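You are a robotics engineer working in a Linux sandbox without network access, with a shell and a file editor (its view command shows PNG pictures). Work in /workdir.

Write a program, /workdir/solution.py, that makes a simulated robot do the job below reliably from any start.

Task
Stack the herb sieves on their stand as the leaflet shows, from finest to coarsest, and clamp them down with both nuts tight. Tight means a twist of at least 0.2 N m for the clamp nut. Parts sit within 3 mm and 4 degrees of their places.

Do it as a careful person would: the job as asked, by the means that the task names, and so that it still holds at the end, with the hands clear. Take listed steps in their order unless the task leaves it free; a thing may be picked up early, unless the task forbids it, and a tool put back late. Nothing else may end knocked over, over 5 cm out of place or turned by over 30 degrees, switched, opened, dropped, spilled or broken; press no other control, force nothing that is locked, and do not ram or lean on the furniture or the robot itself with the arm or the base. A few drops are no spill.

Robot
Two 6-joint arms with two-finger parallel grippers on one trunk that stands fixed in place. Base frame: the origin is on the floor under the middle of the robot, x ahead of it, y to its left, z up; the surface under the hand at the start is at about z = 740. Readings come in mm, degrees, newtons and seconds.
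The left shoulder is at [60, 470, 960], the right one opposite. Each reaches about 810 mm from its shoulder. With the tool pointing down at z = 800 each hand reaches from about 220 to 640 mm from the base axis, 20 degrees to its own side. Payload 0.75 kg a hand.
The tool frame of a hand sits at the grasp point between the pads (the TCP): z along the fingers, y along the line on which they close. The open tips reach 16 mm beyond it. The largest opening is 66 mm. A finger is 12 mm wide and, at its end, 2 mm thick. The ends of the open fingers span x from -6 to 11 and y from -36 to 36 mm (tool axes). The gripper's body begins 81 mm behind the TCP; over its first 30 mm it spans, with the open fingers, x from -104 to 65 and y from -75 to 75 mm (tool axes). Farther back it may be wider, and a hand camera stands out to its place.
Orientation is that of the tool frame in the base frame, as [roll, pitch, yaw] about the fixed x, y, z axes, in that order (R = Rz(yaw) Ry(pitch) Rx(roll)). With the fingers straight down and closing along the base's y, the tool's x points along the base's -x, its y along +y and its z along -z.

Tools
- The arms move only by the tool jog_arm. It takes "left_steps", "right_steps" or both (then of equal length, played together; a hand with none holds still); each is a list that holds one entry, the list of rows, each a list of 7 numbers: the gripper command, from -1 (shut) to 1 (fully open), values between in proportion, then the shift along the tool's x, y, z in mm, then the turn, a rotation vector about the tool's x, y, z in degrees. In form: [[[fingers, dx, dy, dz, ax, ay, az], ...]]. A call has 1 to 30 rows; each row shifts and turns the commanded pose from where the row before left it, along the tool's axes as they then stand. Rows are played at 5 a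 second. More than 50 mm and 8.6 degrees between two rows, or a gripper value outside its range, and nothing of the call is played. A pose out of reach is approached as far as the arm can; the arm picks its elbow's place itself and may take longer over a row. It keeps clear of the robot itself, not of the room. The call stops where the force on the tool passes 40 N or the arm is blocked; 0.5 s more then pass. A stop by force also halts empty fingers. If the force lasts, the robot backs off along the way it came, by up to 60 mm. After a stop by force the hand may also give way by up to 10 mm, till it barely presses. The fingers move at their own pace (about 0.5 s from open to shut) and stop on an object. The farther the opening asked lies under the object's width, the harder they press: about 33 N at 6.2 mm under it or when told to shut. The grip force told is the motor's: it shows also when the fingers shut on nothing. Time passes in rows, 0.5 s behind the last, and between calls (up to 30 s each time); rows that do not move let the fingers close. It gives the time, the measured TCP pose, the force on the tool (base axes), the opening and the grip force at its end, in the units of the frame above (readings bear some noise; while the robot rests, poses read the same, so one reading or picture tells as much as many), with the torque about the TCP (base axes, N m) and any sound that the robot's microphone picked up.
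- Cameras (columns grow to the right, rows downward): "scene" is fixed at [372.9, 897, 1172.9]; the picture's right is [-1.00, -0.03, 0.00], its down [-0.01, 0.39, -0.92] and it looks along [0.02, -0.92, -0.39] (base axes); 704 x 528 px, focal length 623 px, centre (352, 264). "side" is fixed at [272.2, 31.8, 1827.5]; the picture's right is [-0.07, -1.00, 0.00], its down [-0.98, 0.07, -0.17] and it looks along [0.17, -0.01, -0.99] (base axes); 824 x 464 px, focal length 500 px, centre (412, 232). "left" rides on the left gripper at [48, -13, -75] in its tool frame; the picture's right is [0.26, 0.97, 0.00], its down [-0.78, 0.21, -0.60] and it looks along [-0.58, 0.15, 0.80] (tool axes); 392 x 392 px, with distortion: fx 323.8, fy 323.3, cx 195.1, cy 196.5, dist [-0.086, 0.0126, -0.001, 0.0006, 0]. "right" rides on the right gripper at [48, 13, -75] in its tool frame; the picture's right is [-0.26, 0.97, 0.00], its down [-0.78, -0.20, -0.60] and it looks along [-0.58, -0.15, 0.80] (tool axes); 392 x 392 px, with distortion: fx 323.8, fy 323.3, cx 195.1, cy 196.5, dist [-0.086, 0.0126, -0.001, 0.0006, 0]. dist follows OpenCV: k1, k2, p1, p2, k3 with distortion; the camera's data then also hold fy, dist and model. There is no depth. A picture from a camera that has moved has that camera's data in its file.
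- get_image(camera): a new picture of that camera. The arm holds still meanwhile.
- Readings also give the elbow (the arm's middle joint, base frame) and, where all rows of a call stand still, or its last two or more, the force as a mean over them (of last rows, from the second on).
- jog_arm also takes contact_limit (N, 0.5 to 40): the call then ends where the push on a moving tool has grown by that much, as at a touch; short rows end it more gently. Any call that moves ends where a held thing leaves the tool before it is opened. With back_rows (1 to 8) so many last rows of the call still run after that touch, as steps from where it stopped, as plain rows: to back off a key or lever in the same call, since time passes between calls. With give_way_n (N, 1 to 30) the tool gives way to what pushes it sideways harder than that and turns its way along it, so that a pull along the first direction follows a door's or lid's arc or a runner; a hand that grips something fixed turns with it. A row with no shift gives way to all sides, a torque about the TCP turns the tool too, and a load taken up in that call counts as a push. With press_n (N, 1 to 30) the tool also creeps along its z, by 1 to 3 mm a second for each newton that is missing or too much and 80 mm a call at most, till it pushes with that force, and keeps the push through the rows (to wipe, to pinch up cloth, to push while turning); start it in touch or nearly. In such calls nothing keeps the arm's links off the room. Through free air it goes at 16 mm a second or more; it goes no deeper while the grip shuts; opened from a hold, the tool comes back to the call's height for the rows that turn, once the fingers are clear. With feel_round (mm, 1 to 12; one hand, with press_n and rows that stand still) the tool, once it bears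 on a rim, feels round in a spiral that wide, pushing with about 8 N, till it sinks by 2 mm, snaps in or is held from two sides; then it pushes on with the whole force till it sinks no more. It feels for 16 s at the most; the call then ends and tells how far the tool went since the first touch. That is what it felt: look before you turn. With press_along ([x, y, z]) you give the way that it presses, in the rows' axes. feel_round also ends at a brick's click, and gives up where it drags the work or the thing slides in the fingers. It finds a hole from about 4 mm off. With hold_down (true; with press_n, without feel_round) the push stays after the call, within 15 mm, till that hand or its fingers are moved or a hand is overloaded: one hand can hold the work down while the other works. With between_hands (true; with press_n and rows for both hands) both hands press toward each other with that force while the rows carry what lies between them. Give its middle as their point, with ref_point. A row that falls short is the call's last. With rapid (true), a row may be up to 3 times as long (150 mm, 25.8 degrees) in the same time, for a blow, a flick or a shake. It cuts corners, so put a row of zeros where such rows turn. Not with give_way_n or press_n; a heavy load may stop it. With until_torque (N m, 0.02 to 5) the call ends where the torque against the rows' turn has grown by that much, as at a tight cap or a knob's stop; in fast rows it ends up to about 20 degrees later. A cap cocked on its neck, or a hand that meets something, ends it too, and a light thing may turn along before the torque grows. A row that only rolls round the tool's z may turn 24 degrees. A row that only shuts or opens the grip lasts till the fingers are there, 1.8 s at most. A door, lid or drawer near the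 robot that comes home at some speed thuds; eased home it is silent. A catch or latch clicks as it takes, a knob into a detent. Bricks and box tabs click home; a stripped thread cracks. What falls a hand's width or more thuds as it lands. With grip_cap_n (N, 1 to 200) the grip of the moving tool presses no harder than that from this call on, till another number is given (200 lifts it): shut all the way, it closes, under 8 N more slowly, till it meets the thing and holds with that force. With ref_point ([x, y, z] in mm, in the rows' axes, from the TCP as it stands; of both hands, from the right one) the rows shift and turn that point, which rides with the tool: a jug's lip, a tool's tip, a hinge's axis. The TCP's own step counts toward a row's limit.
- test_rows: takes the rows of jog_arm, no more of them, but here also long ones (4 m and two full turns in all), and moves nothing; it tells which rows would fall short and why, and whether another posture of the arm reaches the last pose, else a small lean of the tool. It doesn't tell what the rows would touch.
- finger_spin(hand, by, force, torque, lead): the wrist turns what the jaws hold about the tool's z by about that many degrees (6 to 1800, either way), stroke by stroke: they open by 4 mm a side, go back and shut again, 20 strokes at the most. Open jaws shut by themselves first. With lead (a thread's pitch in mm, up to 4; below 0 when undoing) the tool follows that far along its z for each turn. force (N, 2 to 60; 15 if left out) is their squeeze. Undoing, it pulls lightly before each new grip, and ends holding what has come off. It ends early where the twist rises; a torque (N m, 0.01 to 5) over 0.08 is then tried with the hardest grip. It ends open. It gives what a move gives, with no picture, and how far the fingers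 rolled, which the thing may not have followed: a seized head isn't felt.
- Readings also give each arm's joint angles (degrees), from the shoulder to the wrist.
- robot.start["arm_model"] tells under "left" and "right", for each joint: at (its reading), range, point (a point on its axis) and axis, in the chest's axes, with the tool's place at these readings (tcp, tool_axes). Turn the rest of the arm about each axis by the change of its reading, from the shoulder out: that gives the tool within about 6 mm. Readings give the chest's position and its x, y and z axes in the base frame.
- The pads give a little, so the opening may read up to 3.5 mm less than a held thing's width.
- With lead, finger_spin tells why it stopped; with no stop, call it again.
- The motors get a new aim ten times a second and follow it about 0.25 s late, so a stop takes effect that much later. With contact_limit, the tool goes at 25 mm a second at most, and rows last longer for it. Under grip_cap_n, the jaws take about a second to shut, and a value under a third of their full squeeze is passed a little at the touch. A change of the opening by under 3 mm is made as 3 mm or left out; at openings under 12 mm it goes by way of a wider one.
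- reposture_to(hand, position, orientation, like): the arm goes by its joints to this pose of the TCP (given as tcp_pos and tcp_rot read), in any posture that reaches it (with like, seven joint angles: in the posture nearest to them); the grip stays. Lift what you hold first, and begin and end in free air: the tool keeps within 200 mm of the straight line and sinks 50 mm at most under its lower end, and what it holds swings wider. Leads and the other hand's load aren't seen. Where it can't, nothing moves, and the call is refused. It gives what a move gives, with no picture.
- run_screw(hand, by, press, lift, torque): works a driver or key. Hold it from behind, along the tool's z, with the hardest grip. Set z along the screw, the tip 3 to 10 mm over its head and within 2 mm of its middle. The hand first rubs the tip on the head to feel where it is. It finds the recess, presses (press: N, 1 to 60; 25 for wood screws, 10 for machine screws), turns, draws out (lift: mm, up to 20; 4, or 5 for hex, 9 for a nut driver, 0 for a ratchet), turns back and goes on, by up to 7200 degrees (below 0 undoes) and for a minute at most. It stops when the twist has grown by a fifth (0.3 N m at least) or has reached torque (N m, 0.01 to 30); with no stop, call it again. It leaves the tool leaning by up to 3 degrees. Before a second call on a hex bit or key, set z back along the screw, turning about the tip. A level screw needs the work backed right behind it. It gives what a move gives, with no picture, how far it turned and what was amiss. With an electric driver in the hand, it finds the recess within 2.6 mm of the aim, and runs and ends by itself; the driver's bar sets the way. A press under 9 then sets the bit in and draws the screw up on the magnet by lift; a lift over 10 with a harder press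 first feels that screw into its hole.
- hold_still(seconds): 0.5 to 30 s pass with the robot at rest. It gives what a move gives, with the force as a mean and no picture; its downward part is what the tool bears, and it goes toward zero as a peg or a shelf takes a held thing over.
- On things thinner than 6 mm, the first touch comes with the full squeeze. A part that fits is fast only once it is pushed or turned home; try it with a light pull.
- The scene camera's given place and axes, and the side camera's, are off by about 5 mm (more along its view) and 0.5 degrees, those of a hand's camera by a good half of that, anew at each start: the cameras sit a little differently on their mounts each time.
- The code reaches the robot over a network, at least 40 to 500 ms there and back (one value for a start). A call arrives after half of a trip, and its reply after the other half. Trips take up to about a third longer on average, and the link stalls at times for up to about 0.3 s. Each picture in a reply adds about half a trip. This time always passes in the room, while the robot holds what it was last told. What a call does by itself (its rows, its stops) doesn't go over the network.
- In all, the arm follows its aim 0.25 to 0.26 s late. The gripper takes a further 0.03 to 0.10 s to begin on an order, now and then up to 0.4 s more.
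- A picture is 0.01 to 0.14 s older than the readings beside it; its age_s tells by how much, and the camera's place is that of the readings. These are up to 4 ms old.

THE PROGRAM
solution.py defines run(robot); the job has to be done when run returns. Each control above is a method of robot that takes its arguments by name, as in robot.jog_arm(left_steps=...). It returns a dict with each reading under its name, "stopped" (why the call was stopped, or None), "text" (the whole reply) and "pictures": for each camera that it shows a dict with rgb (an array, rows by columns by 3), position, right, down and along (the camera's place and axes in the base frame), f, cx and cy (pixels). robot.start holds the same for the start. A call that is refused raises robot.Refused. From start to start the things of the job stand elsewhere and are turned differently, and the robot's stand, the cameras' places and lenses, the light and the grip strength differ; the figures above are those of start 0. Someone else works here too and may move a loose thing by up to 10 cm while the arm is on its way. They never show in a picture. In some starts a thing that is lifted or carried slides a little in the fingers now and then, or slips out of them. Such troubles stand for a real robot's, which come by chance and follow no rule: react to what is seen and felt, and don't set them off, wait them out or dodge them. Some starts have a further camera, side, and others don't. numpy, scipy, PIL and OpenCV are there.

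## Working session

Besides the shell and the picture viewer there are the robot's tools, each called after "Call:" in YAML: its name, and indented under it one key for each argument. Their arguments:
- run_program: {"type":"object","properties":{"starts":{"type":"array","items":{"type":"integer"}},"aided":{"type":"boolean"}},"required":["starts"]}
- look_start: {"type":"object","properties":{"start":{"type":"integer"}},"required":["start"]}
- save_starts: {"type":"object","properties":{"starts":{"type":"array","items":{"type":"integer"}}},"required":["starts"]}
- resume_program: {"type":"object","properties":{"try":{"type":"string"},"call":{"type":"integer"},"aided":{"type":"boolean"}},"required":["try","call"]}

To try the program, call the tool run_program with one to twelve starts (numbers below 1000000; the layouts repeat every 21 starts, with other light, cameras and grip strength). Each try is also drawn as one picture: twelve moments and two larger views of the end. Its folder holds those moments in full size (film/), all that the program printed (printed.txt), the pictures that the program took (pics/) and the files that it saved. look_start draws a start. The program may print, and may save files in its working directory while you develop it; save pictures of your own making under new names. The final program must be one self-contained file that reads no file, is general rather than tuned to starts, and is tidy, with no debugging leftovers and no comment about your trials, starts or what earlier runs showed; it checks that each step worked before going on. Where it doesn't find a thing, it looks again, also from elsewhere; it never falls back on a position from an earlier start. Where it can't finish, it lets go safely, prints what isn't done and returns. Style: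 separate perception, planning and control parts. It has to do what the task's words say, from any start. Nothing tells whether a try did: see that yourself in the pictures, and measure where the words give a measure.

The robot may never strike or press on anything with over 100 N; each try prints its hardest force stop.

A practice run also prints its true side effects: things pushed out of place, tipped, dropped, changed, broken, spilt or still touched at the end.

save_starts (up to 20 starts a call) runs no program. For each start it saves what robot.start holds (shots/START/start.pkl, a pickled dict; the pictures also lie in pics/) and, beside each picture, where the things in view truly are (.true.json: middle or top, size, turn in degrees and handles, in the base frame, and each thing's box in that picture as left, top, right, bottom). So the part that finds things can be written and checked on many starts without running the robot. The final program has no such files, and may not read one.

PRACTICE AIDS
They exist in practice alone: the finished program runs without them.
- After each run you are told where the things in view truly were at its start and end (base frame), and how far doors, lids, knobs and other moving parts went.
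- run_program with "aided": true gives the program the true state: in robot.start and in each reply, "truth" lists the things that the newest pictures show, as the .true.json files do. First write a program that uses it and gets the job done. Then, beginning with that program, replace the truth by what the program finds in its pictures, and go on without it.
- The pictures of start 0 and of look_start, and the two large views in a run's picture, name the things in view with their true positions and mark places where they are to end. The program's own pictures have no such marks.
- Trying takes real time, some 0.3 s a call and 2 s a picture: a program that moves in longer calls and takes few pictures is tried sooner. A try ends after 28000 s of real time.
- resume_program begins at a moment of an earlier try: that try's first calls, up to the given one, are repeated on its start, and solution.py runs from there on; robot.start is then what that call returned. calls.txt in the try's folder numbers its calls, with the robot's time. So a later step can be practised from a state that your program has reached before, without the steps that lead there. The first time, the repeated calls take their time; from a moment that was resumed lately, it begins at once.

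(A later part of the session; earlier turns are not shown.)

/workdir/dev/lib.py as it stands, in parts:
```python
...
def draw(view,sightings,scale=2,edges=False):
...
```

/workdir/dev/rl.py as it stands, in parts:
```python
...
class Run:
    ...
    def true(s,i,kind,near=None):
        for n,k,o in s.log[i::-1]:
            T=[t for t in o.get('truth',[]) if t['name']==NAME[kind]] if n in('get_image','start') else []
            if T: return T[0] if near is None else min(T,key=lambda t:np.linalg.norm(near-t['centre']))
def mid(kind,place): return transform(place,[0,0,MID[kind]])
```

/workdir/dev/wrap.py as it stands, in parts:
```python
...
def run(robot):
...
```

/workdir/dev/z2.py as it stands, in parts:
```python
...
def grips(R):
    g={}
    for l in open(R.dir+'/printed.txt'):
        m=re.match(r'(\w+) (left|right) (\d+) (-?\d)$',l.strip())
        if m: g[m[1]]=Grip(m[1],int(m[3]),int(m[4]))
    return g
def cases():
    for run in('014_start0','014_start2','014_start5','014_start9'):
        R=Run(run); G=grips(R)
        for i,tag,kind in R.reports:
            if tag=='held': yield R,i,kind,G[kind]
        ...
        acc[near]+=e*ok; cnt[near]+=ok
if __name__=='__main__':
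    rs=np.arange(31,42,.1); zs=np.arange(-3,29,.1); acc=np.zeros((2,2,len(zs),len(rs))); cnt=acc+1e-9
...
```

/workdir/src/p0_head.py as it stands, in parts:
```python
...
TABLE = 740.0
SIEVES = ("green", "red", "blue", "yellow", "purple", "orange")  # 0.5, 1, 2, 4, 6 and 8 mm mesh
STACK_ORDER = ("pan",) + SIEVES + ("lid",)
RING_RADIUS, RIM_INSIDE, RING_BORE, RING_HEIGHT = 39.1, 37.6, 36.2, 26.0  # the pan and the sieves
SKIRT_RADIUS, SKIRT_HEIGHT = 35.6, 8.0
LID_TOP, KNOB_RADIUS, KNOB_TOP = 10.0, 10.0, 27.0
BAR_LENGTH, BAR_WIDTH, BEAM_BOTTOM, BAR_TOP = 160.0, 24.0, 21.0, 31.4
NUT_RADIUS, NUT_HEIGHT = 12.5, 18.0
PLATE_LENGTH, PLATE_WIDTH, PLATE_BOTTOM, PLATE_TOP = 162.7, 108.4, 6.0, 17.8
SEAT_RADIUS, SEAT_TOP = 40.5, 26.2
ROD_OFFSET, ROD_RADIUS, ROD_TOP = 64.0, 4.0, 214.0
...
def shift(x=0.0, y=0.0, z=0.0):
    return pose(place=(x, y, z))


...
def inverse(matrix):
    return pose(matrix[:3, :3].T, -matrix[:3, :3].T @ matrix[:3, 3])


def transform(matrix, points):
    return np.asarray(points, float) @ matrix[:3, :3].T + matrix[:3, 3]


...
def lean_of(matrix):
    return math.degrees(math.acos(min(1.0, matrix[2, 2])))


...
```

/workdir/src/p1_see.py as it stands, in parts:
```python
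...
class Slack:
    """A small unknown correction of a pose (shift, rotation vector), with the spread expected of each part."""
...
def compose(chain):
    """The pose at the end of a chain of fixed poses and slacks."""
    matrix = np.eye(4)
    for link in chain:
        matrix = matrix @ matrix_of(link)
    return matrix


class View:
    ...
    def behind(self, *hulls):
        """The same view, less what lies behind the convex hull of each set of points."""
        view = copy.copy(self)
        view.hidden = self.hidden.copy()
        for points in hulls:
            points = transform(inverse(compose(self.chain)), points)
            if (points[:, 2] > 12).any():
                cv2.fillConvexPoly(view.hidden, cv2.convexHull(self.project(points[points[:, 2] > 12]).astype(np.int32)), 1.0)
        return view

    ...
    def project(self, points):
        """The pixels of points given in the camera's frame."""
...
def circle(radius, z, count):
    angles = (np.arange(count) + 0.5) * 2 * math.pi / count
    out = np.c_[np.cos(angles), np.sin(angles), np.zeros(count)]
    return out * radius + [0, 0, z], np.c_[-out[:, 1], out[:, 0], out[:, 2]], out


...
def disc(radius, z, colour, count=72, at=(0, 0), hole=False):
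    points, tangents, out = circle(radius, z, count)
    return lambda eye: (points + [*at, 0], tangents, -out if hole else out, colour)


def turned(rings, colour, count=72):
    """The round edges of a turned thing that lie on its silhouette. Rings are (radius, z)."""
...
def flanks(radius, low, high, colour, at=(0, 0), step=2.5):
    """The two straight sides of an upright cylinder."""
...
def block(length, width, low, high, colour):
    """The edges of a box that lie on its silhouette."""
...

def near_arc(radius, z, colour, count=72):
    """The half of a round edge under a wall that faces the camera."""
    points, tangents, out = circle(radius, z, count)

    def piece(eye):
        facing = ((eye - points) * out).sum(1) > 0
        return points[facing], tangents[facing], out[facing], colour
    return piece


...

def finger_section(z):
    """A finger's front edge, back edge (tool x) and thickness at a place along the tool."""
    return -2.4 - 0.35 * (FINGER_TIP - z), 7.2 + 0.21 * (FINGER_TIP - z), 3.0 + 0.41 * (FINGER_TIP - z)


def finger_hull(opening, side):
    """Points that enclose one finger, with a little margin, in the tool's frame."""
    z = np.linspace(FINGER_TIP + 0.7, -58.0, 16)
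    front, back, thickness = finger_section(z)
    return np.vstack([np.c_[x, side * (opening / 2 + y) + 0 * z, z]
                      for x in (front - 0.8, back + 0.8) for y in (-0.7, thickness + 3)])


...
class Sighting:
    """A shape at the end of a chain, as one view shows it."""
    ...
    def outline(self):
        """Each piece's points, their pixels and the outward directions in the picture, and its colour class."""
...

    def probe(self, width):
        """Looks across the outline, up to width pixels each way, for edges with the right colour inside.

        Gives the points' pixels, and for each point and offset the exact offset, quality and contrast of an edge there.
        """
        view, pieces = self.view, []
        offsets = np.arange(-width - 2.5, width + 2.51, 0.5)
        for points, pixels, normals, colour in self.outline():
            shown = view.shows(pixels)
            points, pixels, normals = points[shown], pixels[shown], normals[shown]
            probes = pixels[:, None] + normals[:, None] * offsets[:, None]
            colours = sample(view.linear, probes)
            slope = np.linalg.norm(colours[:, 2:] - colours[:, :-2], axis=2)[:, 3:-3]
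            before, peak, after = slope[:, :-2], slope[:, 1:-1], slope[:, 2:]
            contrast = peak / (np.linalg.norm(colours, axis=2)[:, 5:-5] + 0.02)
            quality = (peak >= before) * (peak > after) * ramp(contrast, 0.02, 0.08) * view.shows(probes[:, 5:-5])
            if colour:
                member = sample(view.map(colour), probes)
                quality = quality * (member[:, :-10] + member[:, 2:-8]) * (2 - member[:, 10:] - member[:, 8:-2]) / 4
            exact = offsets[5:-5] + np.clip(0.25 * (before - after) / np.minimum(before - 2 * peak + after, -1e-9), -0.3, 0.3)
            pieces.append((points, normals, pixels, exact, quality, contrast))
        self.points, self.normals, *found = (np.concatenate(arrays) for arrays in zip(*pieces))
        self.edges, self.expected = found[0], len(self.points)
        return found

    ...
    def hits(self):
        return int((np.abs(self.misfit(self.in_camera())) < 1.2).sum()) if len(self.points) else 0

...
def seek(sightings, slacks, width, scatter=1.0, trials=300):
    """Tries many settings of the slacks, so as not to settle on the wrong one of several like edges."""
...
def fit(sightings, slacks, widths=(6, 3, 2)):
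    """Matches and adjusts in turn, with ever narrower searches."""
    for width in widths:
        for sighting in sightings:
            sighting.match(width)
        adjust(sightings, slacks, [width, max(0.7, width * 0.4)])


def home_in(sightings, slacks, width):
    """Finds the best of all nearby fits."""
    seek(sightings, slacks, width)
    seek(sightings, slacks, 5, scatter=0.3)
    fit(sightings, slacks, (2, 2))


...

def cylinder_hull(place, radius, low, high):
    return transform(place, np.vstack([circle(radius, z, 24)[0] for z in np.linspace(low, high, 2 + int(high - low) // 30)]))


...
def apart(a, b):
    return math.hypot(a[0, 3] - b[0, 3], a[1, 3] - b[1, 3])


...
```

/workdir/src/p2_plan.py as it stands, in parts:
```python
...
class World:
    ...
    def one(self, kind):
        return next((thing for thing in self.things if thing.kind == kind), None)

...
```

View /workdir/v/a.png

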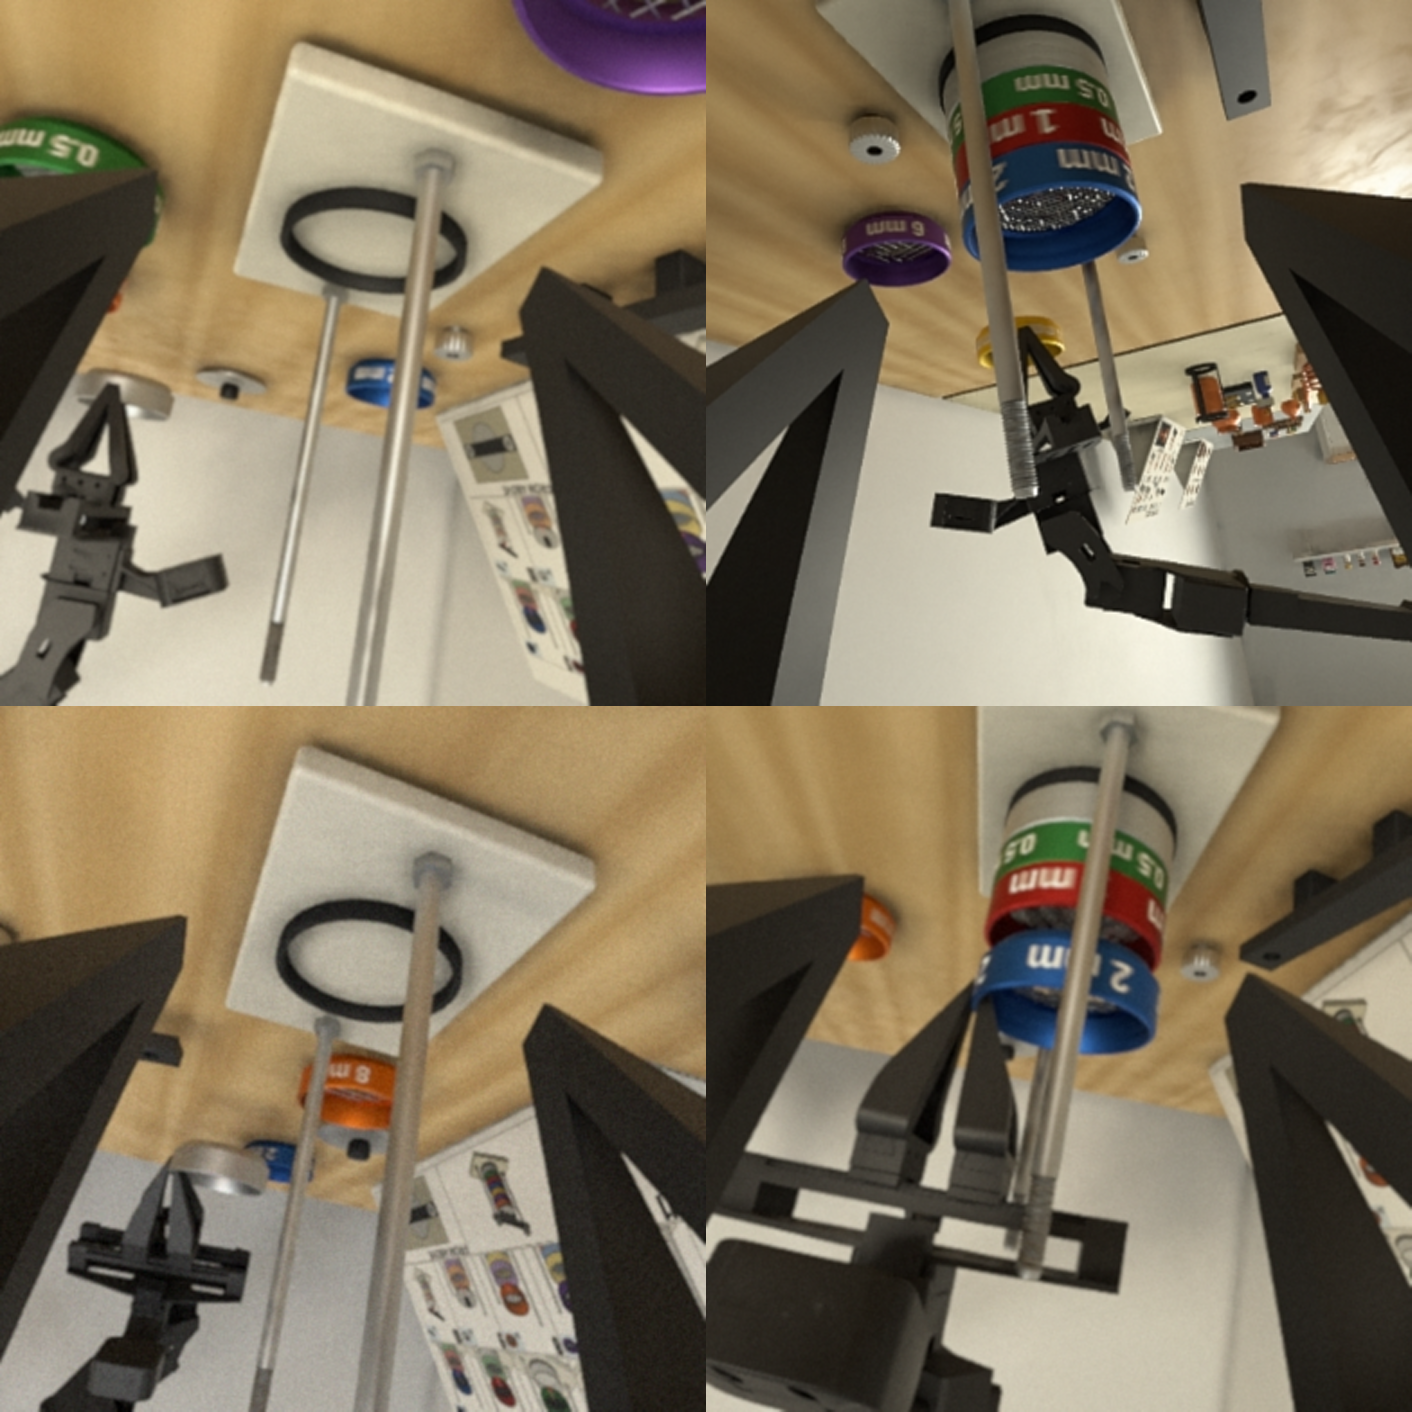

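```bash
cd /workdir && cp -r src src_v1 && python3 - <<'E'
import re
p='src/p0_head.py'; s=open(p).read()
s=s.replace('''RING_RADIUS, RIM_INSIDE, RING_BORE, RING_HEIGHT = 39.1, 37.6, 36.2, 26.0  # the pan and the sieves
SKIRT_RADIUS, SKIRT_HEIGHT = 35.6, 8.0
''','''RING_RADIUS, RING_BORE, RING_HEIGHT, RIM_BEVEL = 39.0, 36.5, 26.0, 0.7  # the pan and the sieves
SKIRT_RADIUS, SKIRT_HEIGHT, SKIRT_BEVEL = 34.6, 7.0, 1.2
''')
s=s.replace("SEAT_RADIUS, SEAT_TOP = 40.5, 26.2","SEAT_RADIUS, SEAT_TOP = 40.5, 26.0")
open(p,'w').write(s)
p='src/p1_see.py'; s=open(p).read()
a=s.index('def near_arc('); b=s.index('def finger_section')
s=s[:a]+'''def near_arc(radius, z, colour, within=math.inf):
    """The half of a round edge that faces the camera, if that is within a distance."""
    points, tangents, out = circle(radius, z, 96)

    def piece(eye):
        facing = (((eye - points) * out).sum(1) > 0) & (np.linalg.norm(eye) < within)
        return points[facing], tangents[facing], out[facing], colour
    return piece


WALL = [(RING_RADIUS - RIM_BEVEL, RING_HEIGHT), (RING_RADIUS, RING_HEIGHT - RIM_BEVEL), (RING_RADIUS, SKIRT_HEIGHT)]
SKIRT = [(SKIRT_RADIUS, SKIRT_BEVEL), (SKIRT_RADIUS - SKIRT_BEVEL, 0)]
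COVER = [(RING_RADIUS - RIM_BEVEL, LID_TOP), (RING_RADIUS, LID_TOP - RIM_BEVEL), (RING_RADIUS, SKIRT_HEIGHT)]
KNOB = turned([(KNOB_RADIUS, LID_TOP), (KNOB_RADIUS, KNOB_TOP)], "dark", 24)
PLATE = block(PLATE_LENGTH, PLATE_WIDTH, PLATE_BOTTOM, PLATE_TOP, "grey")
SEAT = turned([(SEAT_RADIUS, PLATE_TOP), (SEAT_RADIUS, SEAT_TOP)], "dark")
ROD = [flanks(ROD_RADIUS, PLATE_TOP + 10, ROD_TOP - 2, None, step=4.0)]


def ring_outline(colour, skirt):
    return [turned(WALL + skirt, colour, 96), flanks(RING_RADIUS, SKIRT_HEIGHT + 1, RING_HEIGHT - 1, colour, step=1.5)]


def ring_edges(colour, skirt):
    """All the edges of a sieve or the pan that show from near by."""
    return ring_outline(colour, skirt) + [near_arc(RING_BORE, RING_HEIGHT, None), near_arc(*WALL[0], None, within=140)]


def lid_edges(skirt):
    return [turned(COVER + skirt, None, 96), KNOB, flanks(KNOB_RADIUS, LID_TOP + 1, KNOB_TOP - 1, "dark")]


SHAPES = {  # the outlines by which things are found on the table
    **{colour: ring_outline(colour, SKIRT) for colour in SIEVES},
    "pan": [disc(RING_RADIUS, RING_HEIGHT, "grey")],
    "lid": [disc(RING_RADIUS, LID_TOP, "grey"), KNOB],
    "bar": [block(BAR_LENGTH, BAR_WIDTH, BEAM_BOTTOM, BAR_TOP, "dark")],
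    "nut": [disc(NUT_RADIUS, NUT_HEIGHT, "grey", 36)],
    "stand": [PLATE, SEAT]}
DETAILS = {  # the edges by which they are measured from near by
    **SHAPES, **{colour: ring_edges(colour, SKIRT) for colour in SIEVES}, "pan": ring_edges(None, SKIRT), "lid": lid_edges(SKIRT)}
NESTED = {  # those that are left of them in the stack
    **DETAILS, **{colour: ring_edges(colour, []) for colour in SIEVES}, "pan": ring_edges(None, []), "lid": lid_edges([])}


'''+s[b:]
s=s.replace('''    def probe(self, width):''','''    def corners(self):
        """The outline's points in the base frame."""
        return transform(compose(self.chain), np.vstack([piece[0] for piece in self.outline()]))

    def probe(self, width):''')
a=s.index('def cylinder_hull'); b=s.index('# ----',a)
s=s[:a]+'''def stack_sightings(view, stand, parts):
    """Sightings of the parts on or over the stand, then of the stand itself, each less what hides it.

    The stand is a chain. Parts are (shape, chain), from the top down.
    """
    eye = compose(view.chain)
    rods = [(ROD, stand + [shift(x=offset)]) for offset in (ROD_OFFSET, -ROD_OFFSET)]
    near = [rod for rod in rods if apart(compose(rod[1]), eye) < apart(compose(stand), eye)]
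    far = [rod for rod in rods if apart(compose(rod[1]), eye) >= apart(compose(stand), eye)]
    sightings = []
    for shape, chain in near + parts + far + [([SEAT], stand), ([PLATE], stand)]:
        sightings.append(Sighting(view, shape, chain))
        view = view.behind(sightings[-1].corners())
    return sightings[len(near):] + sightings[:len(near)]


'''+s[b:]
s=s.replace('''                cv2.fillConvexPoly(view.hidden, cv2.convexHull(self.project(points[points[:, 2] > 12]).astype(np.int32)), 1.0)''','''                corners = cv2.convexHull(np.round(self.project(points[points[:, 2] > 12])).astype(np.int32))
                cv2.polylines(cv2.fillConvexPoly(view.hidden, corners, 1.0), [corners], True, 1.0, 2)''')
open(p,'w').write(s)
E
cat > dev/z4.py <<'E'
from z2 import *
def measure(views,stand_place,stack,held):
    ss=Slack(3,3,.7,.15,.15,1.5); stand=[stand_place,ss]
    members=[(NESTED[k],stand+[shift(z=19*(n+1)),Slack(1.2,1.2,.2,.15,.15,0)]) for n,k in enumerate(stack)][::-1]
    plays=[v.hand[-2] for v in views]; top=[]
    if held:
        kind,g=held; sl=Slack(2.5,.7,2.5,2,5,2); ch=views[0].hand+[sl,inverse(g.tool)]
        sunk=compose(ch)[2,3]<TABLE+19*(len(stack)+1)+9
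        top=[((NESTED if sunk else DETAILS)[kind],ch)]
        views=[views[0],views[1].behind(*(transform(compose(views[0].hand),finger_hull(views[0].opening,s)) for s in(1,-1)))]
        home_in([stack_sightings(v,stand,top+members)[0] for v in views],[sl]+plays,20)
    S=[s for v in views for s in stack_sightings(v,stand,top+members)[len(top):]]
    seek(S,[ss]+plays,12)
    S=[stack_sightings(v,stand,top+members) for v in views]
    fit(sum(S,[]),[ss]+plays+[c[-1] for _,c in members]+([sl] if held else []),(4,2,2))
    return S,compose(stand),[compose(c) for _,c in top+members]
if __name__=='__main__':
  import time; ims=[]; E=[]
  for run in('014_start0','014_start2','014_start5','014_start9'):
    R=Run(run); G=grips(R)
    for i,tag,kind in R.reports:
        if tag!='held': continue
        own,w=R.view(i-1),R.view(i); stack=STACK_ORDER[:STACK_ORDER.index(kind)]; t0=time.time()
        for v in(own,w): v.hand[-2].spread*=1.6
        S,st,P=measure([own,w],R.job.world.one('stand').place,stack,(kind,G[kind]))
        ts=np.array(R.true(i,'stand')['centre'])-[0,0,107]; t=R.true(i,kind)
        e=mid(kind,P[0])-st[:3,3]-(t['centre']-ts); E.append(e)
        hs=lambda S:f'{sum(s.hits() for s in S)}/{sum(s.expected for s in S)}'
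        print(len(ims),run[-1],kind,hs(S[0][:1]),hs(S[1][:1]),hs(S[0][1:]),hs(S[1][1:]),'err',e.round(1),'lean',round(lean_of(inverse(st)@P[0]),1),t['tilt'],'top',(P[1][:3,3]-st[:3,3])[:2].round(1) if stack else '',(R.true(i,stack[-1])['centre']-ts)[:2] if stack else '',round(time.time()-t0,1))
        ims.append(np.hstack([draw(v,s,2,True)[:600] for v,s in zip((own,w),S)]))
  print(np.mean(E,0),np.std(E,0)); pickle.dump(ims,open('/tmp/ims.pkl','wb'))
E
cd dev && python3 z4.py
```

```text
0 0 pan 52/59 68/78 19/30 239/257 err [-0.3  0.7 -0.1] lean 3.8 4 top   0.4
1 0 pan 53/59 68/74 17/37 228/249 err [-0.3 -0.2 -0.5] lean 1.2 2 top   0.4
2 0 green 40/60 62/73 79/96 302/346 err [ 0.5 -0.4 -0.5] lean 1.5 1 top [ 0.2 -0.4] [0. 0.] 0.5
3 0 green 44/63 49/65 53/70 264/292 err [ 1.4  0.3 -1. ] lean 0.5 1 top [ 0.2 -0.3] [0. 0.] 0.5
4 0 red 44/56 61/71 73/93 352/386 err [-0.1 -0.7 -0.6] lean 4.7 5 top [ 0.2 -0.8] [0. 0.] 0.6
5 0 red 49/55 53/65 64/79 295/350 err [-0.2 -0.7  0.3] lean 1.9 2 top [-0.2 -2.2] [-1. -2.] 0.6
6 0 red 47/58 57/71 77/116 307/388 err [-0.7  0.  -0.6] lean 2.4 2 top [ 0.1 -1.1] [-1. -1.] 0.6
7 0 red 48/55 58/67 65/101 292/333 err [ 0.4 -0.7  0.5] lean 4.0 4 top [ 0.9 -1.4] [ 0. -2.] 0.6
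8 0 red 47/59 63/71 93/107 348/387 err [-0.4  0.  -0.3] lean 3.8 4 top [ 0.6 -2.1] [ 1. -2.] 0.6
9 0 red 51/55 58/69 73/103 302/343 err [ 0.4 -0.8  0.9] lean 5.2 5 top [ 1.3 -0.9] [ 1. -1.] 0.6
10 2 pan 50/56 87/115 23/35 223/262 err [-0.5  0.6 -0.6] lean 1.4 1 top   0.3
11 2 pan 52/58 92/116 24/34 221/270 err [ 0.7 -1.1 -0.3] lean 1.2 0 top   0.2
12 2 green 49/60 89/107 80/89 311/386 err [-0.3  0.8 -0.7] lean 0.8 0 top [0.5 0.7] [1. 0.] 0.5
13 2 green 53/62 96/111 43/65 274/327 err [-0.3 -0.4 -0.2] lean 0.2 0 top [0.1 0.2] [0. 1.] 0.5
14 2 red 44/63 93/107 99/122 337/412 err [-0.5  0.3  0.3] lean 0.5 1 top [-0.9  0.8] [-1.  1.] 0.6
15 2 red 41/63 89/109 67/112 286/364 err [-0.1 -1.3 -0.1] lean 0.4 0 top [-0.6  0.4] [-1.  1.] 0.6
16 2 blue 36/47 44/70 65/93 324/401 err [-0.9  0.9 -0.4] lean 2.9 3 top [-1.5  1.3] [-2.  1.] 0.6
17 2 blue 40/45 38/55 59/102 308/366 err [ 0.3  0.5 -0.2] lean 2.8 3 top [-1.8  1.8] [-2.  1.] 0.6
18 2 yellow 51/55 75/82 85/175 337/439 err [-0.2 -0.6  0.6] lean 0.8 1 top [-1.3  1.1] [-2.  1.] 0.7
19 2 yellow 49/55 71/80 76/169 329/433 err [0.1 0.2 0.2] lean 4.2 4 top [-1.  0.] [-2.  1.] 0.8
20 2 yellow 43/54 74/82 105/150 341/438 err [-0.6 -0.4 -0.1] lean 2.8 3 top [-1.8  0. ] [-2.  1.] 0.8
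21 2 yellow 45/55 79/81 74/141 312/409 err [ 0.1 -0.8  0.5] lean 0.3 1 top [-0.3  1.2] [0. 3.] 0.7
22 2 yellow 44/54 72/83 97/155 355/433 err [-0.1 -0.9 -0.2] lean 0.7 1 top [-0.   2.1] [0. 3.] 0.6
23 2 yellow 50/55 77/80 70/148 319/412 err [-0.5  0.3 -0.7] lean 0.5 1 top [-1.4  0.7] [0. 3.] 0.8
24 5 pan 59/60 93/104 33/33 257/275 err [ 0.4 -1.  -0.6] lean 3.7 4 top   0.4
25 5 pan 58/60 99/103 32/32 232/262 err [ 0.3 -0.6 -1.3] lean 2.3 3 top   0.4
26 5 pan 56/60 92/102 36/36 246/271 err [ 0.5 -1.2 -1. ] lean 0.8 1 top   0.4
27 5 pan 57/60 95/106 31/31 237/263 err [ 0.4 -0.7 -0.4] lean 0.3 0 top   0.4
28 5 green 46/58 82/100 69/69 334/374 err [-0.1 -1.2 -1. ] lean 2.6 2 top [0.5 0.1] [0. 1.] 0.5
29 5 green 48/58 85/102 71/71 300/326 err [ 0.  -0.8 -0.5] lean 0.6 0 top [ 0.1 -0.1] [0. 1.] 0.5
30 5 red 42/58 86/100 107/132 372/416 err [ 0.7 -1.2  0.1] lean 0.9 0 top [0.9 0.5] [1. 1.] 0.6
31 5 red 39/57 85/99 91/112 314/362 err [-0.1 -0.6 -0.3] lean 0.6 1 top [ 0.2 -1.4] [ 0. -1.] 0.6
32 5 blue 35/61 95/110 115/165 366/419 err [ 0.8 -1.1 -0.6] lean 1.0 1 top [ 0.7 -1.2] [ 1. -1.] 0.7
33 5 blue 33/60 91/109 82/134 321/372 err [ 1.  -1.  -0.7] lean 0.7 0 top [ 0.3 -1.8] [ 0. -1.] 0.7
34 9 pan 39/40 64/77 31/32 236/249 err [ 0.4  0.  -0.5] lean 1.6 3 top   0.4
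35 9 pan 38/39 64/68 16/29 238/246 err [-0.3  0.3 -0.1] lean 3.8 5 top   0.4
36 9 pan 40/40 73/78 38/38 248/259 err [-0.5  0.2 -0.1] lean 3.8 5 top   0.4
37 9 pan 39/39 64/69 18/30 228/238 err [ 0.3 -0.3 -0.8] lean 3.2 4 top   0.4
38 9 pan 41/41 75/79 38/38 248/255 err [ 0.4 -0.1 -0.1] lean 3.1 4 top   0.4
39 9 pan 38/39 57/66 18/31 233/244 err [ 0.2  0.1 -0.3] lean 3.9 5 top   0.4
[ 0.05 -0.34 -0.3 ] [0.5  0.62 0.47]
```

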